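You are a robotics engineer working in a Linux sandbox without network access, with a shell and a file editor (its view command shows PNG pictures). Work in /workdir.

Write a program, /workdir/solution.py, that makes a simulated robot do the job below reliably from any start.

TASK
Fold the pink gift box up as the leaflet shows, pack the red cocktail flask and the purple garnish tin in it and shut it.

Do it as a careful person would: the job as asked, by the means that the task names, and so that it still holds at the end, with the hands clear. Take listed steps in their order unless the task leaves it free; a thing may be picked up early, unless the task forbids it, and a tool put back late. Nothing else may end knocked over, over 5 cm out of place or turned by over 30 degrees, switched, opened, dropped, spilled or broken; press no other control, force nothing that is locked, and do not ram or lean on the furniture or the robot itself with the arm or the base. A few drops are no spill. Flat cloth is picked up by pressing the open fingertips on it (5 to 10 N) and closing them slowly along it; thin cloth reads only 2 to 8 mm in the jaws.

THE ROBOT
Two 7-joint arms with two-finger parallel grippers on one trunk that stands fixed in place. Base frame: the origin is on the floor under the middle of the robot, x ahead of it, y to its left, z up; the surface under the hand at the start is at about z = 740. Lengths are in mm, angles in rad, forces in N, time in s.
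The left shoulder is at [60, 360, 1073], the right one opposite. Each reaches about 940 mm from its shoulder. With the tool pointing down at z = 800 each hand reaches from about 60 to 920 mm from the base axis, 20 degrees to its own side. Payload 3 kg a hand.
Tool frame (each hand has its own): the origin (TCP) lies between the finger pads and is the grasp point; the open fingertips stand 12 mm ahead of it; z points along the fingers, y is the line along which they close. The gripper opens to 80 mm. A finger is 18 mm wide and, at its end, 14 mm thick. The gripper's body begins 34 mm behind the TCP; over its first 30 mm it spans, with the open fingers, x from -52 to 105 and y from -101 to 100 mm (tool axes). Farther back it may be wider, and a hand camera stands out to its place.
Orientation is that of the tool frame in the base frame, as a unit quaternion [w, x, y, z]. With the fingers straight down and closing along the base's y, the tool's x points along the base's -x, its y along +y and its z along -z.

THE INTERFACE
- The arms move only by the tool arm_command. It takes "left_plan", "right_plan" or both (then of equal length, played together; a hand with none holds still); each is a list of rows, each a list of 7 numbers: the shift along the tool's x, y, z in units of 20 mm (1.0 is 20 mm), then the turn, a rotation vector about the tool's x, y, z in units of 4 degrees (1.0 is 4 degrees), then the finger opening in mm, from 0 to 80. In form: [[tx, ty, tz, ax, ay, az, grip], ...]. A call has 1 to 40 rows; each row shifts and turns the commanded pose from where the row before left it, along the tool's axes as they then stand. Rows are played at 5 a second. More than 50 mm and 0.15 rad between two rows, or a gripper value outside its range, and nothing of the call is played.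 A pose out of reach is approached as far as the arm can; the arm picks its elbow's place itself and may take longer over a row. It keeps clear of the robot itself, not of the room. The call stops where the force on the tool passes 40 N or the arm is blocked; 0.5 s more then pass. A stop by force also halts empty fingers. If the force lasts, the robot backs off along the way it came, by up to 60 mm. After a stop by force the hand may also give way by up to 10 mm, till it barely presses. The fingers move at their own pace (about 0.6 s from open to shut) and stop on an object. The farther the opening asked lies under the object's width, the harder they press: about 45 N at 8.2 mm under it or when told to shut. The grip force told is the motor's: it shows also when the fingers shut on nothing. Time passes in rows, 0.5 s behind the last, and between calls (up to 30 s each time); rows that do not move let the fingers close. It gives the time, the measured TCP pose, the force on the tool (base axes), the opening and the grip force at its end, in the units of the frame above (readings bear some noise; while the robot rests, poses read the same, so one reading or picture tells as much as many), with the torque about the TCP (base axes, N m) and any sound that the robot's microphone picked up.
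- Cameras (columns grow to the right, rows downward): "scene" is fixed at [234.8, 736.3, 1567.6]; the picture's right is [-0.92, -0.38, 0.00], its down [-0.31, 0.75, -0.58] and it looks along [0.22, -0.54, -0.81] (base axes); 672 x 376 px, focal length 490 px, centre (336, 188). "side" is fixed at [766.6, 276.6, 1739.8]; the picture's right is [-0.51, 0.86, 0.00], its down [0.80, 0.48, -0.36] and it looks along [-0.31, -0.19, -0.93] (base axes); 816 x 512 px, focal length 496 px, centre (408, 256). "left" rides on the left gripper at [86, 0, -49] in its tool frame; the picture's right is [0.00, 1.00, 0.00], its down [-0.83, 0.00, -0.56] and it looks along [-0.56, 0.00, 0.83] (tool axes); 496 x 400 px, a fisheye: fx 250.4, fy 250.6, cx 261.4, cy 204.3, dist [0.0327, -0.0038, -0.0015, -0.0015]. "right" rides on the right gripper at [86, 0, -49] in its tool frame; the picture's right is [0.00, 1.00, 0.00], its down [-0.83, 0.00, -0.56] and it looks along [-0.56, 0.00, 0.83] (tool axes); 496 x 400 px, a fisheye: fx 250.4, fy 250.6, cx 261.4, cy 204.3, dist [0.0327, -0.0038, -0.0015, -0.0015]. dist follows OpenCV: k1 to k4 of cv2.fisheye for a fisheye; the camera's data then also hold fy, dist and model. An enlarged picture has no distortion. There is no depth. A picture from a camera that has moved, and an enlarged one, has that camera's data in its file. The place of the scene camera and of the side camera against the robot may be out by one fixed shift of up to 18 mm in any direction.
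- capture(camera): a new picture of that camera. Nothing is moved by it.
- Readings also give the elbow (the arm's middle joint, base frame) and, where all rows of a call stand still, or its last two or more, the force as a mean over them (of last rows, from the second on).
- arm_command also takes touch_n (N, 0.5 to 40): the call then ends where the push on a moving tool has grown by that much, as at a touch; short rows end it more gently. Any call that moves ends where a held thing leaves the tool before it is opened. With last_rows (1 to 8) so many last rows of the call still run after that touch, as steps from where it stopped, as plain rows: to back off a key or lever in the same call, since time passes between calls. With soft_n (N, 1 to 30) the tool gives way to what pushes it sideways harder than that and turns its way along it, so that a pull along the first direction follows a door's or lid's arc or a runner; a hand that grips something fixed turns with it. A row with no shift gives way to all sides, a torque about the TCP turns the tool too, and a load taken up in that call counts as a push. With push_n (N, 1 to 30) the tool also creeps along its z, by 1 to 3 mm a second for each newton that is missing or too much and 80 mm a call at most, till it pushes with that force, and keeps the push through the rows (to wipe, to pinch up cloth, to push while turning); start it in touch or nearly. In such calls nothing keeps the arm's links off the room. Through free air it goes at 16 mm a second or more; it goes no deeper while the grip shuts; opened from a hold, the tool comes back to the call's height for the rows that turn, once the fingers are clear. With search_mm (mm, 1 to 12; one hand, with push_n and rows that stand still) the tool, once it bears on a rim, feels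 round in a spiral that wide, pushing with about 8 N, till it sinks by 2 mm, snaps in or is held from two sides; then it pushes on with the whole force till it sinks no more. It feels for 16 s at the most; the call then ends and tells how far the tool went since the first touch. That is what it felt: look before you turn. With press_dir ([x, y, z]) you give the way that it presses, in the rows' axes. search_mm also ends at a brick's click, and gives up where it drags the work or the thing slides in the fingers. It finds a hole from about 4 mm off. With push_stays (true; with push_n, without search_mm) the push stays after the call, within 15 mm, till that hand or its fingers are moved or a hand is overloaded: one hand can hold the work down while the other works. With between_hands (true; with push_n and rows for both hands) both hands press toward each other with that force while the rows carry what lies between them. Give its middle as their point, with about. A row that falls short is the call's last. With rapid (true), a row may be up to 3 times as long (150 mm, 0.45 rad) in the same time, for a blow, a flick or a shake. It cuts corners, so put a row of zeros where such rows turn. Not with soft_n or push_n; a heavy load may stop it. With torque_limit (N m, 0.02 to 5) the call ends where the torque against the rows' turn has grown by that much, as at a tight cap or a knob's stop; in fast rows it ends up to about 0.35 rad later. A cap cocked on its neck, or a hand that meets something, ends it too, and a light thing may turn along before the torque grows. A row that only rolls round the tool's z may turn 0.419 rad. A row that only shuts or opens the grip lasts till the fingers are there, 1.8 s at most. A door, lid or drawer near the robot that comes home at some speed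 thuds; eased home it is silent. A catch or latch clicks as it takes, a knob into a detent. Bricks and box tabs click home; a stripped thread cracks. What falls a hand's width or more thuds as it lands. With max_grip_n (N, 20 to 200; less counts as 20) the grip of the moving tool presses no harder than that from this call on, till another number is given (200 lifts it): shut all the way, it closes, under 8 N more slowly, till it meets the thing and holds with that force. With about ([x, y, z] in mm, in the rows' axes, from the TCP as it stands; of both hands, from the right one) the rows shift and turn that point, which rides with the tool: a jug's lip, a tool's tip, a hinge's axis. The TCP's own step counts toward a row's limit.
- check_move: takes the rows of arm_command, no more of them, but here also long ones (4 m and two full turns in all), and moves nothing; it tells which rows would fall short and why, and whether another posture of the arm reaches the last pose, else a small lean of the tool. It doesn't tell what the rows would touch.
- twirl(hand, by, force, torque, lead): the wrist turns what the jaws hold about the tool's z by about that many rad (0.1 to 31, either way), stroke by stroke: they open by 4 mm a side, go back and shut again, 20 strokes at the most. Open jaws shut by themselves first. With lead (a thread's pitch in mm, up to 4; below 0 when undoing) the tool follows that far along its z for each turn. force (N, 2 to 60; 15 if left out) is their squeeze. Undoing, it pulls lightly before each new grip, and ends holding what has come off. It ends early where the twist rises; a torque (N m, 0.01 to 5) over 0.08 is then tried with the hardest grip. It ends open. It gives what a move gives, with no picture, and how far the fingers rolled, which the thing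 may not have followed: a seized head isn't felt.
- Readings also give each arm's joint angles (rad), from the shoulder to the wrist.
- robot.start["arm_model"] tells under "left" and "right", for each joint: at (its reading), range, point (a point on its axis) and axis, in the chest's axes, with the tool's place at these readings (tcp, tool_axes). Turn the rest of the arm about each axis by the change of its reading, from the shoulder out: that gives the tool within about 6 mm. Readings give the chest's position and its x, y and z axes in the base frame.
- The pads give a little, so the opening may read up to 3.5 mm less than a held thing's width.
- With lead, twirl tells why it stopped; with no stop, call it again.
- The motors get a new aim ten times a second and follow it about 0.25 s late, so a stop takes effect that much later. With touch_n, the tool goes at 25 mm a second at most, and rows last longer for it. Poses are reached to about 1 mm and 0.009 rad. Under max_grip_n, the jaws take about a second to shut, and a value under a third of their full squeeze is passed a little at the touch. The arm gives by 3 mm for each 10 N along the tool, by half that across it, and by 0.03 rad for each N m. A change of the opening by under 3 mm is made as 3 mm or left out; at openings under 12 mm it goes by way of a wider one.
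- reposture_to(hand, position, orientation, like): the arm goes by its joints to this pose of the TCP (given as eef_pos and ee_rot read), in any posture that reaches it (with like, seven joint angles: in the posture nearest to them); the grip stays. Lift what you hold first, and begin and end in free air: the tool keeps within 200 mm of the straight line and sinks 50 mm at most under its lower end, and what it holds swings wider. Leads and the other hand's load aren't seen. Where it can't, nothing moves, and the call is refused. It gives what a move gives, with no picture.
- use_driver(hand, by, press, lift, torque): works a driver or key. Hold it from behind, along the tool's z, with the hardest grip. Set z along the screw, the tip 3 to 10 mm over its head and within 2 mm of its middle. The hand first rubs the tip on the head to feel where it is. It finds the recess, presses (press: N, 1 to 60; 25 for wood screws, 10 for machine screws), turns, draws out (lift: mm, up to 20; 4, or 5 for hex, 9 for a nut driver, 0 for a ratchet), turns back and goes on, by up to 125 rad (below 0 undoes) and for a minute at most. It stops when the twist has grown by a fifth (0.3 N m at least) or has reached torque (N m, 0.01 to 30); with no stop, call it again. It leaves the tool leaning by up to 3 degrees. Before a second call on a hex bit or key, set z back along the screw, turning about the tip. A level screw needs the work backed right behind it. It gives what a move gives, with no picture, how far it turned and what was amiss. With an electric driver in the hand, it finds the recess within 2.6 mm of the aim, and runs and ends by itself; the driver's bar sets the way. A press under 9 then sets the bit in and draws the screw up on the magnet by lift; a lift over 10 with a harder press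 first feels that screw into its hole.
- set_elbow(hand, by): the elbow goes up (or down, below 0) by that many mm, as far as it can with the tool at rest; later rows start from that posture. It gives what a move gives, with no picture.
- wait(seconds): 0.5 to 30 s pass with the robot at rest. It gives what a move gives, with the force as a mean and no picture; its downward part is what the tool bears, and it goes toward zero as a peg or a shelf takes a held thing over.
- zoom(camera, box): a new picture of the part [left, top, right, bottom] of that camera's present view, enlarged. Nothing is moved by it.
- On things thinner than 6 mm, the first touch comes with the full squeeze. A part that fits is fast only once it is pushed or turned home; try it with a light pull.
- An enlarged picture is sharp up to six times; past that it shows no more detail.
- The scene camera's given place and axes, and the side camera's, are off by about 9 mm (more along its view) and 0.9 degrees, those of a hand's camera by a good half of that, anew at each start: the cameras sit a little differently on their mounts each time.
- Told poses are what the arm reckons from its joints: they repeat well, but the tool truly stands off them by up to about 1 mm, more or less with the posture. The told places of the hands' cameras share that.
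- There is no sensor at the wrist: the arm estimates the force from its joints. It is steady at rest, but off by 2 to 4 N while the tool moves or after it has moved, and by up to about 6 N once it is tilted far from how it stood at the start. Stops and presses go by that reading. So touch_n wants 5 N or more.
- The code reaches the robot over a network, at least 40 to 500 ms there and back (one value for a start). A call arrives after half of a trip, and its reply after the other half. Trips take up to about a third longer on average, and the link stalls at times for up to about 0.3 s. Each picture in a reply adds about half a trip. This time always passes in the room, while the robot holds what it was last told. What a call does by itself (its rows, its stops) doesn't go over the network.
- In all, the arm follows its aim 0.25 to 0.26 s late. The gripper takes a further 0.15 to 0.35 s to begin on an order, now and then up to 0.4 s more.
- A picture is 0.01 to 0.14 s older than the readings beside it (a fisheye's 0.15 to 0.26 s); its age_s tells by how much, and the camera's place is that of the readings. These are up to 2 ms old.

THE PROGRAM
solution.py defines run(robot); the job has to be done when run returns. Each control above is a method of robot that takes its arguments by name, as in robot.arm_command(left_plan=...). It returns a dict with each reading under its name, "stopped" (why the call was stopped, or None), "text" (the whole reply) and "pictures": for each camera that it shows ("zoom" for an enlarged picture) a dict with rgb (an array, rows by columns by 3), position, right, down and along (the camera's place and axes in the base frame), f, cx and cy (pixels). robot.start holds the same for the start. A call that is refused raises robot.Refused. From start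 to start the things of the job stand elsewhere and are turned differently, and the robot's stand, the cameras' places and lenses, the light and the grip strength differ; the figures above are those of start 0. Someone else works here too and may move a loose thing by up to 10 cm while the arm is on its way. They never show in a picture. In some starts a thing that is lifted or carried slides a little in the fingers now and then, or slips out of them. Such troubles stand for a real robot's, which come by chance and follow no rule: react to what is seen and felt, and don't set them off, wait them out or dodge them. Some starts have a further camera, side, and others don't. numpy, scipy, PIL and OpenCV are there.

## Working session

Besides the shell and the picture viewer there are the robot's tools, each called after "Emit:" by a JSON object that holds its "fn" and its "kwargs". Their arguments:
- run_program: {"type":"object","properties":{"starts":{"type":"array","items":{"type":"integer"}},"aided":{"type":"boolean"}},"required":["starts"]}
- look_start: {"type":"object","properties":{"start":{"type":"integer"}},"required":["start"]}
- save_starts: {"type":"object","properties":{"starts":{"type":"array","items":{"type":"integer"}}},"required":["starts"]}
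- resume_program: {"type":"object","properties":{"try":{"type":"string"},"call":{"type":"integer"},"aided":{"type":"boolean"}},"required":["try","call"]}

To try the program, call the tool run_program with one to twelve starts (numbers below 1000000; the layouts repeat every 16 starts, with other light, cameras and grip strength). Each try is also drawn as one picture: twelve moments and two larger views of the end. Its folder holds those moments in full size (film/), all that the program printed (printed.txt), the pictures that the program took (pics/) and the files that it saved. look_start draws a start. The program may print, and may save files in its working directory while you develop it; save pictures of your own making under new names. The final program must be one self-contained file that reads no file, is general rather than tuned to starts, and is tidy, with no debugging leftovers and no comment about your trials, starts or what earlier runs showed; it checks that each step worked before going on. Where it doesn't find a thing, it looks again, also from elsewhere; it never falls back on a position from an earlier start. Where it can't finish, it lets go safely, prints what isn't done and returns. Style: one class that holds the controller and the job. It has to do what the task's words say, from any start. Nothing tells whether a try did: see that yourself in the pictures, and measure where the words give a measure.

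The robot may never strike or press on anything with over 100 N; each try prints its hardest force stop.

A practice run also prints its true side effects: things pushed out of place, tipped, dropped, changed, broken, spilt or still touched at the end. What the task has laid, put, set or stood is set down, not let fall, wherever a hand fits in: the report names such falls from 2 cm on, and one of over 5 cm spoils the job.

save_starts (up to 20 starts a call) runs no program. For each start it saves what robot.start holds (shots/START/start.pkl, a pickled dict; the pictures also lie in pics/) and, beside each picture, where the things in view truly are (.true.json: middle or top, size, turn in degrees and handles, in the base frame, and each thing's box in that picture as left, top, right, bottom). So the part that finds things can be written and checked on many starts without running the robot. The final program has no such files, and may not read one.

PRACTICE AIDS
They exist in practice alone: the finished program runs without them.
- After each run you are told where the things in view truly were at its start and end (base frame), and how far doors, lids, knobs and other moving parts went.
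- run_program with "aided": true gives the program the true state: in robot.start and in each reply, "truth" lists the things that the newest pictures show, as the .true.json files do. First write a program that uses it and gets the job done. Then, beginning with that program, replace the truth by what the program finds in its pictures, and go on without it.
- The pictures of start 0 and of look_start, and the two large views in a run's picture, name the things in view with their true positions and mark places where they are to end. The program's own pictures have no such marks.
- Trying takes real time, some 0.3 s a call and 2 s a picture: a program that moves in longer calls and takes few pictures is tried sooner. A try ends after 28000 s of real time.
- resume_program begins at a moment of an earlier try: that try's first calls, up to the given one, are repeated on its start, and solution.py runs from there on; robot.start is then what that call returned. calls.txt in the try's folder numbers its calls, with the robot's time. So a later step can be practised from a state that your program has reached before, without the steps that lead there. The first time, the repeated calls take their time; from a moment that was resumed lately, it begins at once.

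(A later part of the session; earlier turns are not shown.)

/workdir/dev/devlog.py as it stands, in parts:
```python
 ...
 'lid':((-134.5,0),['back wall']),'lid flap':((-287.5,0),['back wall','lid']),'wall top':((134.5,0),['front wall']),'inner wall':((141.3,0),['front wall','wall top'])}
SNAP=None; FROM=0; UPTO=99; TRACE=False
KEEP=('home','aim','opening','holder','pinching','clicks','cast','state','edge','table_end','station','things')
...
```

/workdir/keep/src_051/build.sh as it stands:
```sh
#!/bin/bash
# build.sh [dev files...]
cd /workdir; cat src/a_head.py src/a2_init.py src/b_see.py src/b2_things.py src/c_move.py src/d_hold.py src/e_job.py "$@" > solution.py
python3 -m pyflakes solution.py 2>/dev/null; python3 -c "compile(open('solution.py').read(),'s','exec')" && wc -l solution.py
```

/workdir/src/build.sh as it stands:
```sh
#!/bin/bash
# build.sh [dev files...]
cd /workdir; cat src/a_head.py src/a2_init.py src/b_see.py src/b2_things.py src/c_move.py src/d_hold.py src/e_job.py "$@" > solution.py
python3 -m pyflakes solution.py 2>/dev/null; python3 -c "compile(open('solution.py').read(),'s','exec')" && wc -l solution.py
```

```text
truly, at the start (base frame, mm): pink gift box middle [588.0, 75.0, 741.0], turned 172.0 degrees; red cocktail flask middle [637.0, -339.0, 749.0], turned 161.0 degrees; pink gift box inside top [588.0, 74.0, 743.0], turned 172.0 degrees; purple garnish tin middle [532.0, -333.0, 748.0], turned -108.0 degrees; pink gift box front wall middle [604.0, 182.0, 741.0], turned to -0.0 degrees (shut 90.0, open 0.0); pink gift box wall top middle [608.0, 212.0, 741.0], turned to -0.0 degrees (shut 90.0, open 0.0); pink gift box inner wall middle [612.0, 241.0, 741.0], turned to -0.0 degrees (shut 90.0, open 0.0); pink gift box right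 front ear middle [502.0, 197.0, 741.0], turned to -0.0 degrees (shut 90.0, open 0.0); pink gift box left front ear middle [706.0, 167.0, 741.0], turned to -0.0 degrees (shut 90.0, open 0.0); pink gift box right side middle [486.0, 90.0, 741.0], turned to -0.0 degrees (shut 90.0, open 0.0); pink gift box left side middle [690.0, 60.0, 741.0], turned to -0.0 degrees (shut 90.0, open 0.0); pink gift box lid flap middle [543.0, -231.0, 741.0], turned to 0.0 degrees (shut 90.0, open 0.0); pink gift box back wall middle [573.0, -32.0, 741.0], turned to -0.0 degrees (shut 90.0, open 0.0); pink gift box right back ear middle [471.0, -16.0, 741.0], turned to 0.0 degrees (shut 90.0, open 0.0); pink gift box left back ear middle [675.0, -46.0, 741.0], turned to 0.0 degrees (shut 90.0, open 0.0); leaflet middle [891.0, 310.0, 873.0], turned -86.0 degrees
truly, at the end (base frame, mm): pink gift box middle [537.0, 236.0, 741.0], turned 179.0 degrees; red cocktail flask middle [637.0, -339.0, 749.0], turned 161.0 degrees; pink gift box inside top [537.0, 235.0, 743.0], turned 179.0 degrees; purple garnish tin middle [532.0, -333.0, 748.0], turned -108.0 degrees; pink gift box inner wall middle [539.0, 332.0, 800.0], turned to 94.4 degrees (shut 90.0, open 0.0); pink gift box wall top middle [539.0, 354.0, 785.0], turned to 7.6 degrees (shut 90.0, open 0.0); pink gift box lid flap middle [533.0, -72.0, 764.0], turned to 0.3 degrees (shut 90.0, open 0.0); red oak chip tin middle [545.0, 620.0, 763.0], turned -90.0 degrees; pink gift box right front ear middle [483.0, 320.0, 775.0], turned to 81.7 degrees (shut 90.0, open 0.0); pink gift box front wall middle [539.0, 335.0, 762.0], turned to 50.1 degrees (shut 90.0, open 0.0); pink gift box right lid wing middle [442.0, 24.0, 756.0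], turned to 1.1 degrees (shut 90.0, open 0.0); pink gift box left front ear middle [591.0, 317.0, 773.0], turned to 82.8 degrees (shut 90.0, open 0.0); pink gift box lid middle [534.0, 26.0, 755.0], turned to -1.5 degrees (shut 90.0, open 0.0); blue almond dish middle [650.0, 615.0, 754.0], turned -90.0 degrees; oak smoker top middle [542.0, 713.0, 759.0], turned -90.0 degrees; pink gift box right side middle [454.0, 238.0, 767.0], turned to 75.2 degrees (shut 90.0, open 0.0)
truly, parts that move: pink gift box front wall turns from 90 (shut) to 0 (open) degrees: -0 at the start, -1.5 to 91.2 on the way, 50.1 at the end; pink gift box wall top turns from 90 (shut) to 0 (open) degrees: -0 at the start, -18.9 to 47.1 on the way, 7.6 at the end; pink gift box inner wall turns from 90 (shut) to 0 (open) degrees: -0 at the start, -0.2 to 157 on the way, 94.4 at the end; pink gift box right front ear turns from 90 (shut) to 0 (open) degrees: -0 at the start, -0 to 139.2 on the way, 81.7 at the end; pink gift box left front ear turns from 90 (shut) to 0 (open) degrees: -0 at the start, -0.3 to 140.6 on the way, 82.8 at the end; pink gift box right side turns from 90 (shut) to 0 (open) degrees: -0 at the start, -0 to 127.3 on the way, 75.2 at the end; pink gift box left side turns from 90 (shut) to 0 (open) degrees: -0 at the start, -0 to 134.5 on the way, 79.7 at the end; pink gift box lid flap turns from 90 (shut) to 0 (open) degrees: 0 at the start, -0.1 to 0.3 on the way, 0.3 at the end
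lock the front wall: not done yet
lock the front wall: stopped in row 4 (left hand): the force on the tool passed its limit at 40 N (the readings are from after the stop); the commanded pose is now the measured one
lock the front wall: stopped in row 2 (left hand): the force on the tool passed its limit at 43 N (the readings are from after the stop); the commanded pose is now the measured one
lock the front wall: stopped in row 1 (left hand): the held thing left the tool; the commanded pose is now the measured one
Stopped: could not lock the front wall. Not done: the front wall, the back wall and the lid, packing, shutting the box.

start 54: the program ran to its end; ended at 987 s after 536 calls; force stops 0; side effects: none; picture: runs/052_start54/film.png
truly, at the start (base frame, mm): pink gift box middle [531.0, 234.0, 741.0], turned 163.0 degrees; red cocktail flask middle [584.0, -161.0, 749.0], turned 16.0 degrees; pink gift box inside top [531.0, 232.0, 743.0], turned 163.0 degrees; purple garnish tin middle [465.0, -154.0, 748.0], turned -42.0 degrees; pink gift box right front ear middle [464.0, 367.0, 741.0], turned to -0.0 degrees (shut 90.0, open 0.0); pink gift box front wall middle [563.0, 337.0, 741.0], turned to -0.0 degrees (shut 90.0, open 0.0); pink gift box wall top middle [572.0, 366.0, 741.0], turned to -0.0 degrees (shut 90.0, open 0.0); pink gift box right side middle [433.0, 264.0, 741.0], turned to -0.0 degrees (shut 90.0, open 0.0); pink gift box lid flap middle [440.0, -62.0, 741.0], turned to 0.0 degrees (shut 90.0, open 0.0); pink gift box inner wall middle [581.0, 394.0, 741.0], turned to -0.0 degrees (shut 90.0, open 0.0); pink gift box left lid wing middle [556.0, 1.0, 741.0], turned to 0.0 degrees (shut 90.0, open 0.0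); pink gift box left front ear middle [661.0, 306.0, 741.0], turned to -0.0 degrees (shut 90.0, open 0.0); pink gift box left side middle [630.0, 203.0, 741.0], turned to -0.0 degrees (shut 90.0, open 0.0); pink gift box lid middle [469.0, 32.0, 741.0], turned to -0.0 degrees (shut 90.0, open 0.0); pink gift box right back ear middle [401.0, 161.0, 741.0], turned to 0.0 degrees (shut 90.0, open 0.0); pink gift box back wall middle [499.0, 130.0, 741.0], turned to -0.0 degrees (shut 90.0, open 0.0)
truly, at the end (base frame, mm): pink gift box middle [511.0, 189.0, 741.0], turned 180.0 degrees; red cocktail flask middle [509.0, 211.0, 752.0], turned -91.0 degrees; pink gift box inside top [511.0, 188.0, 743.0], turned 180.0 degrees; purple garnish tin middle [511.0, 155.0, 751.0], turned -132.0 degrees; pink gift box wall top middle [512.0, 268.0, 795.0], turned to 89.1 degrees (shut 90.0, open 0.0); pink gift box right front ear middle [465.0, 268.0, 768.0], turned to 89.6 degrees (shut 90.0, open 0.0); pink gift box front wall middle [512.0, 271.0, 768.0], turned to 89.5 degrees (shut 90.0, open 0.0); pink gift box lid flap middle [512.0, 260.0, 773.0], turned to 87.8 degrees (shut 90.0, open 0.0); pink gift box inner wall middle [512.0, 264.0, 768.0], turned to 90.1 degrees (shut 90.0, open 0.0); pink gift box left front ear middle [559.0, 268.0, 768.0], turned to 89.6 degrees (shut 90.0, open 0.0); red oak chip tin middle [495.0, 770.0, 763.0], turned -90.0 degrees; pink gift box right back ear middle [464.0, 111.0, 768.0], turned to 89.5 degrees (shut 90.0, open 0.0); pink gift box back wall middle [511.0, 107.0, 768.0], turned to 87.8 degrees (shut 90.0, open 0.0); pink gift box lid middle [511.0, 182.0, 795.0], turned to 91.9 degrees (shut 90.0, open 0.0); pink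 gift box left back ear middle [558.0, 111.0, 768.0], turned to 89.5 degrees (shut 90.0, open 0.0); pink gift box right lid wing middle [440.0, 186.0, 774.0], turned to 91.2 degrees (shut 90.0, open 0.0)
truly, parts that move: pink gift box right front ear turns from 90 (shut) to 0 (open) degrees: -0 at the start, -0 to 134.7 on the way, 89.6 at the end; pink gift box front wall turns from 90 (shut) to 0 (open) degrees: -0 at the start, -1 to 91.2 on the way, 89.5 at the end; pink gift box wall top turns from 90 (shut) to 0 (open) degrees: -0 at the start, -0.2 to 97.9 on the way, 89.1 at the end; pink gift box right side turns from 90 (shut) to 0 (open) degrees: -0 at the start, -0 to 126.3 on the way, 90 at the end; pink gift box lid flap turns from 90 (shut) to 0 (open) degrees: 0 at the start, -8.8 to 117.6 on the way, 87.8 at the end; pink gift box inner wall turns from 90 (shut) to 0 (open) degrees: -0 at the start, -0.1 to 108.9 on the way, 90.1 at the end; pink gift box left lid wing turns from 90 (shut) to 0 (open) degrees: 0 at the start, 0 to 152.4 on the way, 90.9 at the end; pink gift box left front ear turns from 90 (shut) to 0 (open) degrees: -0 at the start, -0 to 139.2 on the way, 89.6 at the end
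The box is folded, packed and shut.

start 55: the program ran to its end; ended at 1082 s after 614 calls; force stops 0; side effects: none; picture: runs/052_start55/film.png
truly, at the start (base frame, mm): pink gift box middle [638.0, 234.0, 741.0], turned 161.0 degrees; red cocktail flask middle [784.0, -68.0, 749.0], turned -30.0 degrees; pink gift box inside top [638.0, 232.0, 743.0], turned 161.0 degrees; purple garnish tin middle [594.0, -173.0, 748.0], turned -81.0 degrees; pink gift box lid flap middle [540.0, -60.0, 741.0], turned to 0.0 degrees (shut 90.0, open 0.0); pink gift box front wall middle [673.0, 336.0, 741.0], turned to -0.0 degrees (shut 90.0, open 0.0); pink gift box right front ear middle [575.0, 368.0, 741.0], turned to -0.0 degrees (shut 90.0, open 0.0); pink gift box right side middle [540.0, 266.0, 741.0], turned to -0.0 degrees (shut 90.0, open 0.0); pink gift box lid middle [571.0, 33.0, 741.0], turned to -0.0 degrees (shut 90.0, open 0.0); pink gift box wall top middle [682.0, 365.0, 741.0], turned to -0.0 degrees (shut 90.0, open 0.0); pink gift box left lid wing middle [657.0, 1.0, 741.0], turned to 0.0 degrees (shut 90.0, open 0.0); pink gift box inner wall middle [691.0, 393.0, 741.0], turned to -0.0 degrees (shut 90.0, open 0.0); pink gift box right lid wing middle [482.0, 59.0, 741.0], turned to 0.0 degrees (shut 90.0, open 0.0); pink gift box left front ear middle [770.0, 303.0, 741.0], turned to -0.0 degrees (shut 90.0, open 0.0); pink gift box left side middle [736.0, 201.0, 741.0], turned to -0.0 degrees (shut 90.0, open 0.0); pink gift box back wall middle [604.0, 131.0, 741.0], turned to -0.0 degrees (shut 90.0, open 0.0)
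truly, at the end (base frame, mm): pink gift box middle [604.0, 175.0, 741.0], turned -179.0 degrees; red cocktail flask middle [599.0, 195.0, 752.0], turned -89.0 degrees; pink gift box inside top [604.0, 173.0, 743.0], turned -179.0 degrees; purple garnish tin middle [603.0, 135.0, 751.0], turned 50.0 degrees; pink gift box wall top middle [602.0, 254.0, 795.0], turned to 88.2 degrees (shut 90.0, open 0.0); pink gift box right front ear middle [555.0, 252.0, 768.0], turned to 89.6 degrees (shut 90.0, open 0.0); pink gift box front wall middle [602.0, 257.0, 768.0], turned to 89.5 degrees (shut 90.0, open 0.0); pink gift box right back ear middle [558.0, 96.0, 768.0], turned to 89.5 degrees (shut 90.0, open 0.0); pink gift box lid flap middle [602.0, 245.0, 774.0], turned to 88.1 degrees (shut 90.0, open 0.0); pink gift box inner wall middle [602.0, 250.0, 769.0], turned to 91.0 degrees (shut 90.0, open 0.0); pink gift box back wall middle [605.0, 93.0, 768.0], turned to 87.9 degrees (shut 90.0, open 0.0); pink gift box left front ear middle [649.0, 255.0, 768.0], turned to 89.6 degrees (shut 90.0, open 0.0); pink gift box right lid wing middle [532.0, 170.0, 775.0], turned to 89.6 degrees (shut 90.0, open 0.0); pink gift box right side middle [527.0, 173.0, 768.0], turned to 89.8 degrees (shut 90.0, open 0.0); pink gift box left back ear middle [653.0, 98.0, 768.0], turned to 89.5 degrees (shut 90.0, open 0.0); pink gift box lid middle [604.0, 168.0, 795.0], turned to 91.7 degrees (shut 90.0, open 0.0)
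truly, parts that move: pink gift box lid flap turns from 90 (shut) to 0 (open) degrees: 0 at the start, -10.5 to 116 on the way, 88.1 at the end; pink gift box front wall turns from 90 (shut) to 0 (open) degrees: -0 at the start, -1.5 to 91.2 on the way, 89.5 at the end; pink gift box right front ear turns from 90 (shut) to 0 (open) degrees: -0 at the start, -0 to 139.2 on the way, 89.6 at the end; pink gift box right side turns from 90 (shut) to 0 (open) degrees: -0 at the start, -0 to 127.1 on the way, 89.8 at the end; pink gift box lid turns from 90 (shut) to 0 (open) degrees: -0 at the start, -0.2 to 91.7 on the way, 91.7 at the end; pink gift box wall top turns from 90 (shut) to 0 (open) degrees: -0 at the start, -0.3 to 97.8 on the way, 88.2 at the end; pink gift box left lid wing turns from 90 (shut) to 0 (open) degrees: 0 at the start, 0 to 153.8 on the way, 91.6 at the end; pink gift box inner wall turns from 90 (shut) to 0 (open) degrees: -0 at the start, -0.2 to 110.7 on the way, 91 at the end
pack the tin: stopped in row 17 (right hand): the held thing left the tool; the commanded pose is now the measured one
The box is folded, packed and shut.

start 56: the program ran to its end; ended at 651 s after 401 calls; force stops 2, the hardest at 46 N; side effects: none; picture: runs/052_start56/film.png
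truly, at the start (base frame, mm): pink gift box middle [571.0, 160.0, 741.0], turned -150.0 degrees; red cocktail flask middle [535.0, -191.0, 749.0], turned -138.0 degrees; pink gift box inside top [572.0, 158.0, 743.0], turned -150.0 degrees; purple garnish tin middle [853.0, -189.0, 748.0], turned 52.0 degrees; pink gift box left side middle [660.0, 212.0, 741.0], turned to -0.0 degrees (shut 90.0, open 0.0); pink gift box lid flap middle [727.0, -107.0, 741.0], turned to 0.0 degrees (shut 90.0, open 0.0); pink gift box left front ear middle [606.0, 305.0, 741.0], turned to -0.0 degrees (shut 90.0, open 0.0); pink gift box right lid wing middle [599.0, -72.0, 741.0], turned to 0.0 degrees (shut 90.0, open 0.0); leaflet middle [824.0, 422.0, 873.0], turned -82.0 degrees; pink gift box front wall middle [516.0, 253.0, 741.0], turned to -0.0 degrees (shut 90.0, open 0.0); pink gift box left back ear middle [714.0, 119.0, 741.0], turned to 0.0 degrees (shut 90.0, open 0.0); pink gift box wall top middle [501.0, 279.0, 741.0], turned to -0.0 degrees (shut 90.0, open 0.0); pink gift box lid middle [677.0, -22.0, 741.0], turned to 0.0 degrees (shut 90.0, open 0.0); pink gift box inner wall middle [486.0, 305.0, 741.0], turned to -0.0 degrees (shut 90.0, open 0.0); pink gift box back wall middle [625.0, 66.0, 741.0], turned to -0.0 degrees (shut 90.0, open 0.0); pink gift box right side middle [482.0, 108.0, 741.0], turned to -0.0 degrees (shut 90.0, open 0.0)
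truly, at the end (base frame, mm): pink gift box middle [487.0, 258.0, 741.0], turned -178.0 degrees; red cocktail flask middle [655.0, -210.0, 749.0], turned -93.0 degrees; pink gift box inside top [487.0, 256.0, 743.0], turned -178.0 degrees; purple garnish tin middle [793.0, -180.0, 748.0], turned 52.0 degrees; pink gift box inner wall middle [484.0, 365.0, 806.0], turned to 84.0 degrees (shut 90.0, open 0.0); pink gift box wall top middle [483.0, 378.0, 783.0], turned to -5.5 degrees (shut 90.0, open 0.0); pink gift box lid flap middle [498.0, -51.0, 762.0], turned to 0.9 degrees (shut 90.0, open 0.0); pink gift box right front ear middle [429.0, 339.0, 775.0], turned to 80.1 degrees (shut 90.0, open 0.0); pink gift box front wall middle [484.0, 357.0, 761.0], turned to 47.3 degrees (shut 90.0, open 0.0); pink gift box left front ear middle [539.0, 341.0, 774.0], turned to 83.1 degrees (shut 90.0, open 0.0); pink gift box right lid wing middle [402.0, 41.0, 754.0], turned to 1.4 degrees (shut 90.0, open 0.0); pink gift box lid middle [495.0, 47.0, 753.0], turned to -0.8 degrees (shut 90.0, open 0.0); pink gift box right side middle [404.0, 255.0, 767.0], turned to 75.2 degrees (shut 90.0, open 0.0); pink gift box left side middle [570.0, 261.0, 767.0], turned to 76.3 degrees (shut 90.0, open 0.0); pink gift box left lid wing middle [587.0, 47.0, 754.0], turned to 0.1 degrees (shut 90.0, open 0.0); red oak chip tin middle [495.0, 770.0, 763.0], turned -90.0 degrees
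truly, parts that move: pink gift box left side turns from 90 (shut) to 0 (open) degrees: -0 at the start, -0 to 130.5 on the way, 76.3 at the end; pink gift box lid flap turns from 90 (shut) to 0 (open) degrees: 0 at the start, 0 to 0.9 on the way, 0.9 at the end; pink gift box left front ear turns from 90 (shut) to 0 (open) degrees: -0 at the start, -0 to 140.9 on the way, 83.1 at the end; pink gift box right lid wing turns from 90 (shut) to 0 (open) degrees: 0 at the start, 0 to 1.4 on the way, 1.4 at the end; pink gift box front wall turns from 90 (shut) to 0 (open) degrees: -0 at the start, -1.6 to 91.2 on the way, 47.3 at the end; pink gift box left back ear turns from 90 (shut) to 0 (open) degrees: 0 at the start, -0.5 to 139.9 on the way, 81.2 at the end; pink gift box wall top turns from 90 (shut) to 0 (open) degrees: -0 at the start, -28.9 to 96.9 on the way, -5.5 at the end; pink gift box lid turns from 90 (shut) to 0 (open) degrees: 0 at the start, -0.8 to 5.8 on the way, -0.8 at the end
lock the front wall: stopped in row 2 (left hand): the force on the tool passed its limit at 40 N (the readings are from after the stop); the commanded pose is now the measured one
lock the front wall: stopped in row 3 (left hand): the force on the tool passed its limit at 46 N (the readings are from after the stop); the commanded pose is now the measured one
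lock the front wall: the box does not look as it should
lock the front wall: the box does not look as it should
Stopped: could not lock the front wall. Not done: the front wall, the back wall and the lid, packing, shutting the box.

start 57: the program ran to its end; ended at 774 s after 449 calls; force stops 0; side effects: none; picture: runs/052_start57/film.png
truly, at the start (base frame, mm): pink gift box middle [596.0, 134.0, 741.0], turned 168.0 degrees; red cocktail flask middle [683.0, -238.0, 749.0], turned 111.0 degrees; pink gift box inside top [596.0, 132.0, 743.0], turned 168.0 degrees; purple garnish tin middle [574.0, -295.0, 748.0], turned -170.0 degrees; pink gift box right side middle [495.0, 156.0, 741.0], turned to -0.0 degrees (shut 90.0, open 0.0); pink gift box right front ear middle [518.0, 261.0, 741.0], turned to -0.0 degrees (shut 90.0, open 0.0); pink gift box right back ear middle [472.0, 51.0, 741.0], turned to 0.0 degrees (shut 90.0, open 0.0); pink gift box front wall middle [619.0, 240.0, 741.0], turned to -0.0 degrees (shut 90.0, open 0.0); pink gift box back wall middle [573.0, 28.0, 741.0], turned to -0.0 degrees (shut 90.0, open 0.0); pink gift box wall top middle [625.0, 269.0, 741.0], turned to -0.0 degrees (shut 90.0, open 0.0); pink gift box inner wall middle [632.0, 298.0, 741.0], turned to -0.0 degrees (shut 90.0, open 0.0); pink gift box left side middle [697.0, 112.0, 741.0], turned to -0.0 degrees (shut 90.0, open 0.0); pink gift box lid flap middle [530.0, -168.0, 741.0], turned to 0.0 degrees (shut 90.0, open 0.0); pink gift box right lid wing middle [460.0, -56.0, 741.0], turned to 0.0 degrees (shut 90.0, open 0.0); pink gift box left front ear middle [719.0, 217.0, 741.0], turned to -0.0 degrees (shut 90.0, open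 0.0); pink gift box left back ear middle [674.0, 7.0, 741.0], turned to 0.0 degrees (shut 90.0, open 0.0)
truly, at the end (base frame, mm): pink gift box middle [547.0, 188.0, 741.0], turned 179.0 degrees; red cocktail flask middle [544.0, 209.0, 752.0], turned 89.0 degrees; pink gift box inside top [547.0, 187.0, 743.0], turned 179.0 degrees; purple garnish tin middle [546.0, 146.0, 751.0], turned 98.0 degrees; red oak chip tin middle [545.0, 670.0, 763.0], turned -90.0 degrees; pink gift box wall top middle [548.0, 267.0, 795.0], turned to 89.1 degrees (shut 90.0, open 0.0); pink gift box right front ear middle [501.0, 267.0, 768.0], turned to 89.6 degrees (shut 90.0, open 0.0); pink gift box front wall middle [548.0, 270.0, 768.0], turned to 89.5 degrees (shut 90.0, open 0.0); pink gift box lid flap middle [548.0, 259.0, 775.0], turned to 88.0 degrees (shut 90.0, open 0.0); pink gift box inner wall middle [548.0, 263.0, 768.0], turned to 90.1 degrees (shut 90.0, open 0.0); blue almond dish middle [650.0, 665.0, 754.0], turned -90.0 degrees; pink gift box left front ear middle [595.0, 266.0, 768.0], turned to 89.6 degrees (shut 90.0, open 0.0); pink gift box right back ear middle [499.0, 110.0, 768.0], turned to 89.5 degrees (shut 90.0, open 0.0); pink gift box back wall middle [546.0, 106.0, 768.0], turned to 87.6 degrees (shut 90.0, open 0.0); pink gift box right lid wing middle [475.0, 185.0, 775.0], turned to 89.3 degrees (shut 90.0, open 0.0); pink gift box right side middle [471.0, 189.0, 768.0], turned to 90.0 degrees (shut 90.0, open 0.0)
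truly, parts that move: pink gift box right side turns from 90 (shut) to 0 (open) degrees: -0 at the start, -0 to 127 on the way, 90 at the end; pink gift box right front ear turns from 90 (shut) to 0 (open) degrees: -0 at the start, -0 to 140.5 on the way, 89.6 at the end; pink gift box right back ear turns from 90 (shut) to 0 (open) degrees: 0 at the start, 0 to 138.2 on the way, 89.5 at the end; pink gift box front wall turns from 90 (shut) to 0 (open) degrees: -0 at the start, -1 to 91.3 on the way, 89.5 at the end; pink gift box back wall turns from 90 (shut) to 0 (open) degrees: -0 at the start, -1.1 to 90.5 on the way, 87.6 at the end; pink gift box wall top turns from 90 (shut) to 0 (open) degrees: -0 at the start, -0.1 to 97.8 on the way, 89.1 at the end; pink gift box inner wall turns from 90 (shut) to 0 (open) degrees: -0 at the start, -0 to 106.6 on the way, 90.1 at the end; pink gift box left side turns from 90 (shut) to 0 (open) degrees: -0 at the start, -0 to 134.5 on the way, 89.2 at the end
The box is folded, packed and shut.

start 60: the program ran to its end; ended at 924 s after 489 calls; force stops 0; side effects: none; picture: runs/052_start60/film.png
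truly, at the start (base frame, mm): pink gift box middle [540.0, 20.0, 741.0], turned -161.0 degrees; red cocktail flask middle [736.0, -340.0, 749.0], turned 154.0 degrees; pink gift box inside top [541.0, 19.0, 743.0], turned -161.0 degrees; purple garnish tin middle [437.0, -267.0, 748.0], turned 166.0 degrees; pink gift box left front ear middle [602.0, 156.0, 741.0], turned to -0.0 degrees (shut 90.0, open 0.0); pink gift box left side middle [638.0, 54.0, 741.0], turned to -0.0 degrees (shut 90.0, open 0.0); pink gift box front wall middle [505.0, 122.0, 741.0], turned to -0.0 degrees (shut 90.0, open 0.0); leaflet middle [781.0, 319.0, 873.0], turned -86.0 degrees; pink gift box wall top middle [495.0, 151.0, 741.0], turned to -0.0 degrees (shut 90.0, open 0.0); pink gift box inner wall middle [485.0, 178.0, 741.0], turned to -0.0 degrees (shut 90.0, open 0.0); pink gift box left back ear middle [673.0, -47.0, 741.0], turned to 0.0 degrees (shut 90.0, open 0.0); pink gift box right lid wing middle [524.0, -213.0, 741.0], turned to 0.0 degrees (shut 90.0, open 0.0); pink gift box back wall middle [576.0, -82.0, 741.0], turned to -0.0 degrees (shut 90.0, open 0.0); pink gift box lid flap middle [643.0, -272.0, 741.0], turned to 0.0 degrees (shut 90.0, open 0.0); pink gift box right front ear middle [408.0, 88.0, 741.0], turned to -0.0 degrees (shut 90.0, open 0.0); pink gift box right side middle [443.0, -14.0, 741.0], turned to -0.0 degrees (shut 90.0, open 0.0)
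truly, at the end (base frame, mm): pink gift box middle [445.0, 168.0, 741.0], turned -177.0 degrees; red cocktail flask middle [438.0, 188.0, 752.0], turned 93.0 degrees; pink gift box inside top [445.0, 167.0, 743.0], turned -177.0 degrees; purple garnish tin middle [444.0, 128.0, 751.0], turned 79.0 degrees; red oak chip tin middle [445.0, 620.0, 763.0], turned -90.0 degrees; blue almond dish middle [550.0, 615.0, 754.0], turned -90.0 degrees; small whisky glass middle [550.0, 697.0, 780.0], turned -90.0 degrees; pink gift box wall top middle [440.0, 247.0, 795.0], turned to 89.2 degrees (shut 90.0, open 0.0); oak smoker top middle [442.0, 713.0, 759.0], turned -90.0 degrees; pink gift box front wall middle [440.0, 250.0, 768.0], turned to 89.5 degrees (shut 90.0, open 0.0); pink gift box lid flap middle [441.0, 239.0, 776.0], turned to 88.5 degrees (shut 90.0, open 0.0); pink gift box back wall middle [450.0, 86.0, 768.0], turned to 87.5 degrees (shut 90.0, open 0.0); pink gift box inner wall middle [440.0, 243.0, 768.0], turned to 90.0 degrees (shut 90.0, open 0.0); pink gift box right back ear middle [402.0, 87.0, 768.0], turned to 89.5 degrees (shut 90.0, open 0.0); pink gift box right front ear middle [393.0, 244.0, 768.0], turned to 89.6 degrees (shut 90.0, open 0.0); pink gift box left back ear middle [497.0, 93.0, 768.0], turned to 89.4 degrees (shut 90.0, open 0.0)
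truly, parts that move: pink gift box left front ear turns from 90 (shut) to 0 (open) degrees: -0 at the start, -0.1 to 139.8 on the way, 89.6 at the end; pink gift box left side turns from 90 (shut) to 0 (open) degrees: -0 at the start, -0 to 133.7 on the way, 89.2 at the end; pink gift box front wall turns from 90 (shut) to 0 (open) degrees: -0 at the start, -1.8 to 91.2 on the way, 89.5 at the end; pink gift box wall top turns from 90 (shut) to 0 (open) degrees: -0 at the start, -0.3 to 98 on the way, 89.2 at the end; pink gift box inner wall turns from 90 (shut) to 0 (open) degrees: -0 at the start, -0.1 to 110.2 on the way, 90 at the end; pink gift box left back ear turns from 90 (shut) to 0 (open) degrees: 0 at the start, -0.4 to 139.9 on the way, 89.4 at the end; pink gift box right lid wing turns from 90 (shut) to 0 (open) degrees: 0 at the start, -0.1 to 152.2 on the way, 90.8 at the end; pink gift box back wall turns from 90 (shut) to 0 (open) degrees: -0 at the start, -1 to 90.5 on the way, 87.5 at the end
The box is folded, packed and shut.

start 61: the program ran to its end; ended at 919 s after 527 calls; force stops 0; side effects: none; picture: runs/052_start61/film.png
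truly, at the start (base frame, mm): pink gift box middle [521.0, 226.0, 741.0], turned 153.0 degrees; red cocktail flask middle [493.0, -211.0, 749.0], turned -21.0 degrees; pink gift box inside top [520.0, 224.0, 743.0], turned 153.0 degrees; purple garnish tin middle [743.0, -183.0, 748.0], turned -46.0 degrees; pink gift box right side middle [429.0, 272.0, 741.0], turned to -0.0 degrees (shut 90.0, open 0.0); pink gift box right front ear middle [477.0, 368.0, 741.0], turned to -0.0 degrees (shut 90.0, open 0.0); pink gift box front wall middle [570.0, 323.0, 741.0], turned to -0.0 degrees (shut 90.0, open 0.0); pink gift box wall top middle [583.0, 349.0, 741.0], turned to -0.0 degrees (shut 90.0, open 0.0); pink gift box left lid wing middle [508.0, -8.0, 741.0], turned to 0.0 degrees (shut 90.0, open 0.0); pink gift box right back ear middle [381.0, 176.0, 741.0], turned to 0.0 degrees (shut 90.0, open 0.0); pink gift box inner wall middle [596.0, 376.0, 741.0], turned to -0.0 degrees (shut 90.0, open 0.0); pink gift box back wall middle [473.0, 129.0, 741.0], turned to -0.0 degrees (shut 90.0, open 0.0); pink gift box left side middle [614.0, 180.0, 741.0], turned to -0.0 degrees (shut 90.0, open 0.0); pink gift box left front ear middle [661.0, 276.0, 741.0], turned to -0.0 degrees (shut 90.0, open 0.0); pink gift box lid flap middle [383.0, -51.0, 741.0], turned to 0.0 degrees (shut 90.0, open 0.0); pink gift box left back ear middle [565.0, 83.0, 741.0], turned to 0.0 degrees (shut 90.0, open 0.0)
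truly, at the end (base frame, mm): pink gift box middle [451.0, 165.0, 741.0], turned -179.0 degrees; red cocktail flask middle [444.0, 185.0, 752.0], turned -89.0 degrees; pink gift box inside top [451.0, 163.0, 743.0], turned -179.0 degrees; purple garnish tin middle [450.0, 130.0, 751.0], turned -136.0 degrees; red oak chip tin middle [445.0, 720.0, 763.0], turned -90.0 degrees; pink gift box wall top middle [450.0, 243.0, 795.0], turned to 89.6 degrees (shut 90.0, open 0.0); blue almond dish middle [550.0, 715.0, 754.0], turned -90.0 degrees; pink gift box back wall middle [452.0, 82.0, 768.0], turned to 87.6 degrees (shut 90.0, open 0.0); pink gift box front wall middle [450.0, 246.0, 768.0], turned to 89.5 degrees (shut 90.0, open 0.0); pink gift box right back ear middle [405.0, 85.0, 768.0], turned to 89.5 degrees (shut 90.0, open 0.0); pink gift box left front ear middle [497.0, 244.0, 768.0], turned to 89.6 degrees (shut 90.0, open 0.0); pink gift box lid flap middle [450.0, 235.0, 773.0], turned to 87.4 degrees (shut 90.0, open 0.0); pink gift box inner wall middle [450.0, 239.0, 768.0], turned to 89.6 degrees (shut 90.0, open 0.0); pink gift box left back ear middle [500.0, 87.0, 768.0], turned to 89.5 degrees (shut 90.0, open 0.0); leaflet middle [786.0, 434.0, 873.0], turned -86.0 degrees; pink gift box lid middle [451.0, 157.0, 795.0], turned to 92.3 degrees (shut 90.0, open 0.0)
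truly, parts that move: pink gift box right side turns from 90 (shut) to 0 (open) degrees: -0 at the start, -0 to 126.3 on the way, 90.2 at the end; pink gift box right front ear turns from 90 (shut) to 0 (open) degrees: -0 at the start, -0 to 135.2 on the way, 89.6 at the end; pink gift box front wall turns from 90 (shut) to 0 (open) degrees: -0 at the start, -1.8 to 91.2 on the way, 89.5 at the end; pink gift box wall top turns from 90 (shut) to 0 (open) degrees: -0 at the start, -0.4 to 97.3 on the way, 89.6 at the end; pink gift box left lid wing turns from 90 (shut) to 0 (open) degrees: 0 at the start, 0 to 153.1 on the way, 91.3 at the end; pink gift box right back ear turns from 90 (shut) to 0 (open) degrees: 0 at the start, 0 to 140.7 on the way, 89.5 at the end; pink gift box inner wall turns from 90 (shut) to 0 (open) degrees: -0 at the start, -0.3 to 101.3 on the way, 89.6 at the end; pink gift box back wall turns from 90 (shut) to 0 (open) degrees: -0 at the start, -0.2 to 90.5 on the way, 87.6 at the end
The box is folded, packed and shut.
```

```bash
cd /workdir
cp solution.py keep/solution_052.py; src/build.sh dev/devlog.py; sed -i 's/^SNAP=None; FROM=0; UPTO=99/SNAP=None; FROM=0; UPTO=3/' solution.py; grep -n "^SNAP" solution.py; cat dev/snap.py
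```

```text
1709 solution.py
1638:SNAP=None; FROM=0; UPTO=3; TRACE=False
# snap.py RUN [n] [UPTO] : list snaps, or build solution.py that goes on from snap n; prints the call number for resume_program
import sys,pickle,glob,base64,subprocess,re
d=glob.glob(f'/workdir/runs/{sys.argv[1]}*')[0]; looks,snaps,rec=pickle.load(open(d+'/dev.pkl','rb'))
if len(sys.argv)<3:
    for n,(st,what,_) in snaps.items(): print(n,st,what,[round(r['r']['clock'],1) for r in rec if r['n']<=n][-1:])
    sys.exit()
n=int(sys.argv[2]); st,what,b=snaps[n]
open('/tmp/snap.py','w').write(f"SNAP={base64.b64encode(b)!r}; FROM={st}; UPTO={sys.argv[3] if len(sys.argv)>3 else 99}\n")
subprocess.run(['/workdir/src/build.sh','dev/devlog.py','/tmp/snap.py'])
t=[r['r']['clock'] for r in rec if r['n']<=n][-1]; print(d,what,'last move at',t)
L=open(d+'/calls.txt').read().splitlines()
for l in L:
    m=re.findall(r'[\d.]+',l)
    if len(m)>1 and t-0.5<float(m[1])<t+4: print(l[:100])
```

Emit:
{"fn": "run_program", "kwargs": {"starts": [48,53,56,58], "aided": true}}

```text
start 48: the program ran to its end; ended at 446 s after 284 calls; force stops 0; side effects: none; picture: runs/053_start48/film.png
truly, at the start (base frame, mm): pink gift box middle [458.0, 306.0, 741.0], turned -176.0 degrees; red cocktail flask middle [666.0, -131.0, 749.0], turned -35.0 degrees; pink gift box inside top [458.0, 304.0, 743.0], turned -176.0 degrees; purple garnish tin middle [408.0, -93.0, 748.0], turned 162.0 degrees; pink gift box left front ear middle [553.0, 421.0, 741.0], turned to -0.0 degrees (shut 90.0, open 0.0); pink gift box front wall middle [450.0, 414.0, 741.0], turned to -0.0 degrees (shut 90.0, open 0.0); pink gift box wall top middle [448.0, 444.0, 741.0], turned to -0.0 degrees (shut 90.0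, open 0.0); pink gift box left side middle [561.0, 314.0, 741.0], turned to -0.0 degrees (shut 90.0, open 0.0); pink gift box inner wall middle [446.0, 473.0, 741.0], turned to -0.0 degrees (shut 90.0, open 0.0); leaflet middle [780.0, 342.0, 873.0], turned -88.0 degrees; pink gift box right front ear middle [348.0, 406.0, 741.0], turned to -0.0 degrees (shut 90.0, open 0.0); pink gift box left lid wing middle [567.0, 99.0, 741.0], turned to 0.0 degrees (shut 90.0, open 0.0); pink gift box lid flap middle [481.0, -3.0, 741.0], turned to 0.0 degrees (shut 90.0, open 0.0); pink gift box left back ear middle [569.0, 207.0, 741.0], turned to 0.0 degrees (shut 90.0, open 0.0); pink gift box right side middle [355.0, 298.0, 741.0], turned to -0.0 degrees (shut 90.0, open 0.0); pink gift box back wall middle [466.0, 198.0, 741.0], turned to -0.0 degrees (shut 90.0, open 0.0)
truly, at the end (base frame, mm): pink gift box middle [446.0, 145.0, 742.0], turned 179.0 degrees; red cocktail flask middle [666.0, -131.0, 749.0], turned -35.0 degrees; pink gift box inside top [446.0, 143.0, 743.0], turned 179.0 degrees; purple garnish tin middle [577.0, -218.0, 748.0], turned 162.0 degrees; pink gift box lid flap middle [441.0, -165.0, 741.0], turned to 0.0 degrees (shut 90.0, open 0.0); pink gift box lid middle [443.0, -66.0, 741.0], turned to 0.0 degrees (shut 90.0, open 0.0); pink gift box right lid wing middle [350.0, -68.0, 742.0], turned to 0.0 degrees (shut 90.0, open 0.0); pink gift box left lid wing middle [535.0, -71.0, 742.0], turned to 0.0 degrees (shut 90.0, open 0.0); pink gift box right back ear middle [397.0, 63.0, 768.0], turned to 81.0 degrees (shut 90.0, open 0.0); pink gift box left back ear middle [493.0, 62.0, 768.0], turned to 82.0 degrees (shut 90.0, open 0.0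); pink gift box back wall middle [444.0, 37.0, 742.0], turned to -0.0 degrees (shut 90.0, open 0.0); pink gift box wall top middle [448.0, 223.0, 795.0], turned to 89.4 degrees (shut 90.0, open 0.0); pink gift box front wall middle [448.0, 227.0, 768.0], turned to 89.5 degrees (shut 90.0, open 0.0); pink gift box right front ear middle [400.0, 224.0, 768.0], turned to 89.6 degrees (shut 90.0, open 0.0); pink gift box inner wall middle [448.0, 220.0, 768.0], turned to 89.8 degrees (shut 90.0, open 0.0); pink gift box left front ear middle [495.0, 223.0, 768.0], turned to 89.6 degrees (shut 90.0, open 0.0)
truly, parts that move: pink gift box left front ear turns from 90 (shut) to 0 (open) degrees: -0 at the start, -0 to 140.1 on the way, 89.6 at the end; pink gift box front wall turns from 90 (shut) to 0 (open) degrees: -0 at the start, -1.8 to 91.2 on the way, 89.5 at the end; pink gift box wall top turns from 90 (shut) to 0 (open) degrees: -0 at the start, -0.2 to 98.1 on the way, 89.4 at the end; pink gift box left side turns from 90 (shut) to 0 (open) degrees: -0 at the start, -0 to 133.4 on the way, 89.2 at the end; pink gift box inner wall turns from 90 (shut) to 0 (open) degrees: -0 at the start, -0.1 to 105 on the way, 89.8 at the end; pink gift box right front ear turns from 90 (shut) to 0 (open) degrees: -0 at the start, -0 to 137.7 on the way, 89.6 at the end; pink gift box left lid wing turns from 90 (shut) to 0 (open) degrees: 0 at the start, 0 to 0 on the way, 0 at the end; pink gift box lid flap turns from 90 (shut) to 0 (open) degrees: 0 at the start, 0 to 0 on the way, 0 at the end

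start 53: the program ran to its end; ended at 397 s after 249 calls; force stops 0; side effects: none; picture: runs/053_start53/film.png
truly, at the start (base frame, mm): pink gift box middle [588.0, 75.0, 741.0], turned 172.0 degrees; red cocktail flask middle [637.0, -339.0, 749.0], turned 161.0 degrees; pink gift box inside top [588.0, 74.0, 743.0], turned 172.0 degrees; purple garnish tin middle [532.0, -333.0, 748.0], turned -108.0 degrees; pink gift box front wall middle [604.0, 182.0, 741.0], turned to -0.0 degrees (shut 90.0, open 0.0); pink gift box wall top middle [608.0, 212.0, 741.0], turned to -0.0 degrees (shut 90.0, open 0.0); pink gift box inner wall middle [612.0, 241.0, 741.0], turned to -0.0 degrees (shut 90.0, open 0.0); pink gift box right front ear middle [502.0, 197.0, 741.0], turned to -0.0 degrees (shut 90.0, open 0.0); pink gift box left front ear middle [706.0, 167.0, 741.0], turned to -0.0 degrees (shut 90.0, open 0.0); pink gift box right side middle [486.0, 90.0, 741.0], turned to -0.0 degrees (shut 90.0, open 0.0); pink gift box left side middle [690.0, 60.0, 741.0], turned to -0.0 degrees (shut 90.0, open 0.0); pink gift box lid flap middle [543.0, -231.0, 741.0], turned to 0.0 degrees (shut 90.0, open 0.0); pink gift box back wall middle [573.0, -32.0, 741.0], turned to -0.0 degrees (shut 90.0, open 0.0); pink gift box right back ear middle [471.0, -16.0, 741.0], turned to 0.0 degrees (shut 90.0, open 0.0); pink gift box left back ear middle [675.0, -46.0, 741.0], turned to 0.0 degrees (shut 90.0, open 0.0); leaflet middle [891.0, 310.0, 873.0], turned -86.0 degrees
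truly, at the end (base frame, mm): pink gift box middle [547.0, 175.0, 742.0], turned 178.0 degrees; red cocktail flask middle [637.0, -339.0, 749.0], turned 161.0 degrees; pink gift box inside top [547.0, 173.0, 743.0], turned 178.0 degrees; purple garnish tin middle [532.0, -333.0, 748.0], turned -108.0 degrees; pink gift box lid flap middle [539.0, -135.0, 742.0], turned to 0.0 degrees (shut 90.0, open 0.0); red oak chip tin middle [545.0, 620.0, 763.0], turned -90.0 degrees; pink gift box right lid wing middle [449.0, -37.0, 742.0], turned to 0.0 degrees (shut 90.0, open 0.0); pink gift box lid middle [541.0, -37.0, 741.0], turned to 0.1 degrees (shut 90.0, open 0.0); pink gift box wall top middle [550.0, 253.0, 795.0], turned to 89.7 degrees (shut 90.0, open 0.0); blue almond dish middle [650.0, 615.0, 754.0], turned -90.0 degrees; oak smoker top middle [542.0, 713.0, 759.0], turned -90.0 degrees; pink gift box right front ear middle [502.0, 254.0, 768.0], turned to 89.6 degrees (shut 90.0, open 0.0); pink gift box left lid wing middle [634.0, -43.0, 742.0], turned to 0.1 degrees (shut 90.0, open 0.0); pink gift box front wall middle [550.0, 256.0, 768.0], turned to 89.5 degrees (shut 90.0, open 0.0); pink gift box right back ear middle [497.0, 93.0, 768.0], turned to 80.6 degrees (shut 90.0, open 0.0); pink gift box inner wall middle [550.0, 249.0, 768.0], turned to 89.6 degrees (shut 90.0, open 0.0)
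truly, parts that move: pink gift box front wall turns from 90 (shut) to 0 (open) degrees: -0 at the start, -2.1 to 91.3 on the way, 89.5 at the end; pink gift box wall top turns from 90 (shut) to 0 (open) degrees: -0 at the start, -0.6 to 97.5 on the way, 89.7 at the end; pink gift box inner wall turns from 90 (shut) to 0 (open) degrees: -0 at the start, -0.4 to 104.3 on the way, 89.6 at the end; pink gift box right front ear turns from 90 (shut) to 0 (open) degrees: -0 at the start, -0 to 142.5 on the way, 89.6 at the end; pink gift box left front ear turns from 90 (shut) to 0 (open) degrees: -0 at the start, -0.1 to 140.2 on the way, 89.6 at the end; pink gift box right side turns from 90 (shut) to 0 (open) degrees: -0 at the start, -0 to 127 on the way, 89.2 at the end; pink gift box left side turns from 90 (shut) to 0 (open) degrees: -0 at the start, -0 to 134.2 on the way, 89.2 at the end; pink gift box lid flap turns from 90 (shut) to 0 (open) degrees: 0 at the start, 0 to 0 on the way, 0 at the end

start 56: the program ran to its end; ended at 538 s after 327 calls; force stops 0; side effects: none; picture: runs/053_start56/film.png
truly, at the start (base frame, mm): pink gift box middle [571.0, 160.0, 741.0], turned -150.0 degrees; red cocktail flask middle [535.0, -191.0, 749.0], turned -138.0 degrees; pink gift box inside top [572.0, 158.0, 743.0], turned -150.0 degrees; purple garnish tin middle [853.0, -189.0, 748.0], turned 52.0 degrees; pink gift box left side middle [660.0, 212.0, 741.0], turned to -0.0 degrees (shut 90.0, open 0.0); pink gift box lid flap middle [727.0, -107.0, 741.0], turned to 0.0 degrees (shut 90.0, open 0.0); pink gift box left front ear middle [606.0, 305.0, 741.0], turned to -0.0 degrees (shut 90.0, open 0.0); pink gift box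 right lid wing middle [599.0, -72.0, 741.0], turned to 0.0 degrees (shut 90.0, open 0.0); leaflet middle [824.0, 422.0, 873.0], turned -82.0 degrees; pink gift box front wall middle [516.0, 253.0, 741.0], turned to -0.0 degrees (shut 90.0, open 0.0); pink gift box left back ear middle [714.0, 119.0, 741.0], turned to 0.0 degrees (shut 90.0, open 0.0); pink gift box wall top middle [501.0, 279.0, 741.0], turned to -0.0 degrees (shut 90.0, open 0.0); pink gift box lid middle [677.0, -22.0, 741.0], turned to 0.0 degrees (shut 90.0, open 0.0); pink gift box inner wall middle [486.0, 305.0, 741.0], turned to -0.0 degrees (shut 90.0, open 0.0); pink gift box back wall middle [625.0, 66.0, 741.0], turned to -0.0 degrees (shut 90.0, open 0.0); pink gift box right side middle [482.0, 108.0, 741.0], turned to -0.0 degrees (shut 90.0, open 0.0)
truly, at the end (base frame, mm): pink gift box middle [500.0, 166.0, 742.0], turned -179.0 degrees; red cocktail flask middle [655.0, -209.0, 749.0], turned -93.0 degrees; pink gift box inside top [500.0, 164.0, 743.0], turned -179.0 degrees; purple garnish tin middle [793.0, -190.0, 748.0], turned 52.0 degrees; pink gift box lid flap middle [505.0, -144.0, 742.0], turned to 0.0 degrees (shut 90.0, open 0.0); pink gift box right lid wing middle [411.0, -50.0, 742.0], turned to 0.0 degrees (shut 90.0, open 0.0); pink gift box lid middle [504.0, -45.0, 741.0], turned to 0.1 degrees (shut 90.0, open 0.0); pink gift box left lid wing middle [596.0, -47.0, 742.0], turned to 0.0 degrees (shut 90.0, open 0.0); pink gift box wall top middle [499.0, 244.0, 795.0], turned to 89.9 degrees (shut 90.0, open 0.0); pink gift box right back ear middle [454.0, 83.0, 769.0], turned to 81.7 degrees (shut 90.0, open 0.0); pink gift box right front ear middle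 [451.0, 243.0, 768.0], turned to 89.6 degrees (shut 90.0, open 0.0); pink gift box front wall middle [499.0, 248.0, 768.0], turned to 89.5 degrees (shut 90.0, open 0.0); pink gift box inner wall middle [499.0, 240.0, 768.0], turned to 89.4 degrees (shut 90.0, open 0.0); pink gift box back wall middle [502.0, 57.0, 742.0], turned to -0.1 degrees (shut 90.0, open 0.0); pink gift box left front ear middle [546.0, 245.0, 768.0], turned to 89.6 degrees (shut 90.0, open 0.0); pink gift box left back ear middle [549.0, 84.0, 769.0], turned to 82.1 degrees (shut 90.0, open 0.0)
truly, parts that move: pink gift box left side turns from 90 (shut) to 0 (open) degrees: -0 at the start, -0 to 131.6 on the way, 89.2 at the end; pink gift box lid flap turns from 90 (shut) to 0 (open) degrees: 0 at the start, 0 to 0 on the way, 0 at the end; pink gift box left front ear turns from 90 (shut) to 0 (open) degrees: -0 at the start, -0 to 142.9 on the way, 89.6 at the end; pink gift box right lid wing turns from 90 (shut) to 0 (open) degrees: 0 at the start, 0 to 0 on the way, 0 at the end; pink gift box front wall turns from 90 (shut) to 0 (open) degrees: -0 at the start, -2.2 to 91.2 on the way, 89.5 at the end; pink gift box left back ear turns from 90 (shut) to 0 (open) degrees: 0 at the start, 0 to 140.9 on the way, 82.1 at the end; pink gift box wall top turns from 90 (shut) to 0 (open) degrees: -0 at the start, -0.6 to 97.9 on the way, 89.9 at the end; pink gift box lid turns from 90 (shut) to 0 (open) degrees: 0 at the start, -0.2 to 0.1 on the way, 0.1 at the end

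start 58: the program ran to its end; ended at 423 s after 248 calls; force stops 0; side effects: none; picture: runs/053_start58/film.png
truly, at the start (base frame, mm): pink gift box middle [651.0, 149.0, 741.0], turned -165.0 degrees; red cocktail flask middle [637.0, -246.0, 749.0], turned -106.0 degrees; pink gift box inside top [651.0, 147.0, 743.0], turned -165.0 degrees; purple garnish tin middle [806.0, -267.0, 748.0], turned 112.0 degrees; pink gift box front wall middle [623.0, 253.0, 741.0], turned to -0.0 degrees (shut 90.0, open 0.0); pink gift box wall top middle [615.0, 282.0, 741.0], turned to -0.0 degrees (shut 90.0, open 0.0); pink gift box left front ear middle [723.0, 279.0, 741.0], turned to -0.0 degrees (shut 90.0, open 0.0); pink gift box inner wall middle [607.0, 311.0, 741.0], turned to -0.0 degrees (shut 90.0, open 0.0); pink gift box left side middle [751.0, 176.0, 741.0], turned to -0.0 degrees (shut 90.0, open 0.0); pink gift box right front ear middle [524.0, 226.0, 741.0], turned to -0.0 degrees (shut 90.0, open 0.0); pink gift box right side middle [551.0, 122.0, 741.0], turned to -0.0 degrees (shut 90.0, open 0.0); pink gift box back wall middle [679.0, 44.0, 741.0], turned to -0.0 degrees (shut 90.0, open 0.0); pink gift box left back ear middle [778.0, 72.0, 741.0], turned to 0.0 degrees (shut 90.0, open 0.0); pink gift box right back ear middle [579.0, 18.0, 741.0], turned to 0.0 degrees (shut 90.0, open 0.0); leaflet middle [894.0, 390.0, 873.0], turned -90.0 degrees; pink gift box lid middle [706.0, -55.0, 741.0], turned to 0.0 degrees (shut 90.0, open 0.0)
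truly, at the end (base frame, mm): pink gift box middle [551.0, 181.0, 741.0], turned 180.0 degrees; red cocktail flask middle [637.0, -246.0, 749.0], turned -106.0 degrees; pink gift box inside top [551.0, 179.0, 743.0], turned 180.0 degrees; purple garnish tin middle [806.0, -267.0, 748.0], turned 112.0 degrees; pink gift box lid flap middle [550.0, -128.0, 742.0], turned to 0.0 degrees (shut 90.0, open 0.0); pink gift box right lid wing middle [458.0, -33.0, 742.0], turned to 0.0 degrees (shut 90.0, open 0.0); pink gift box lid middle [550.0, -30.0, 741.0], turned to 0.0 degrees (shut 90.0, open 0.0); pink gift box wall top middle [552.0, 260.0, 795.0], turned to 88.8 degrees (shut 90.0, open 0.0); red oak chip tin middle [545.0, 720.0, 763.0], turned -90.0 degrees; pink gift box right front ear middle [504.0, 260.0, 768.0], turned to 89.6 degrees (shut 90.0, open 0.0); pink gift box front wall middle [552.0, 263.0, 768.0], turned to 89.5 degrees (shut 90.0, open 0.0); pink gift box inner wall middle [552.0, 256.0, 768.0], turned to 90.4 degrees (shut 90.0, open 0.0); pink gift box left lid wing middle [643.0, -34.0, 742.0], turned to 0.1 degrees (shut 90.0, open 0.0); pink gift box right back ear middle [503.0, 98.0, 768.0], turned to 79.3 degrees (shut 90.0, open 0.0); pink gift box left front ear middle [599.0, 259.0, 768.0], turned to 89.6 degrees (shut 90.0, open 0.0); pink gift box back wall middle [551.0, 73.0, 741.0], turned to -0.0 degrees (shut 90.0, open 0.0)
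truly, parts that move: pink gift box front wall turns from 90 (shut) to 0 (open) degrees: -0 at the start, -0.8 to 91.1 on the way, 89.5 at the end; pink gift box wall top turns from 90 (shut) to 0 (open) degrees: -0 at the start, -0.1 to 97.1 on the way, 88.8 at the end; pink gift box left front ear turns from 90 (shut) to 0 (open) degrees: -0 at the start, -0 to 139.1 on the way, 89.6 at the end; pink gift box inner wall turns from 90 (shut) to 0 (open) degrees: -0 at the start, -0 to 108.8 on the way, 90.4 at the end; pink gift box left side turns from 90 (shut) to 0 (open) degrees: -0 at the start, -0 to 131.9 on the way, 89.2 at the end; pink gift box right front ear turns from 90 (shut) to 0 (open) degrees: -0 at the start, -0 to 134 on the way, 89.6 at the end; pink gift box right side turns from 90 (shut) to 0 (open) degrees: -0 at the start, -0 to 126.7 on the way, 89.2 at the end; pink gift box back wall turns from 90 (shut) to 0 (open) degrees: -0 at the start, -0.1 to 13.5 on the way, -0 at the end
```

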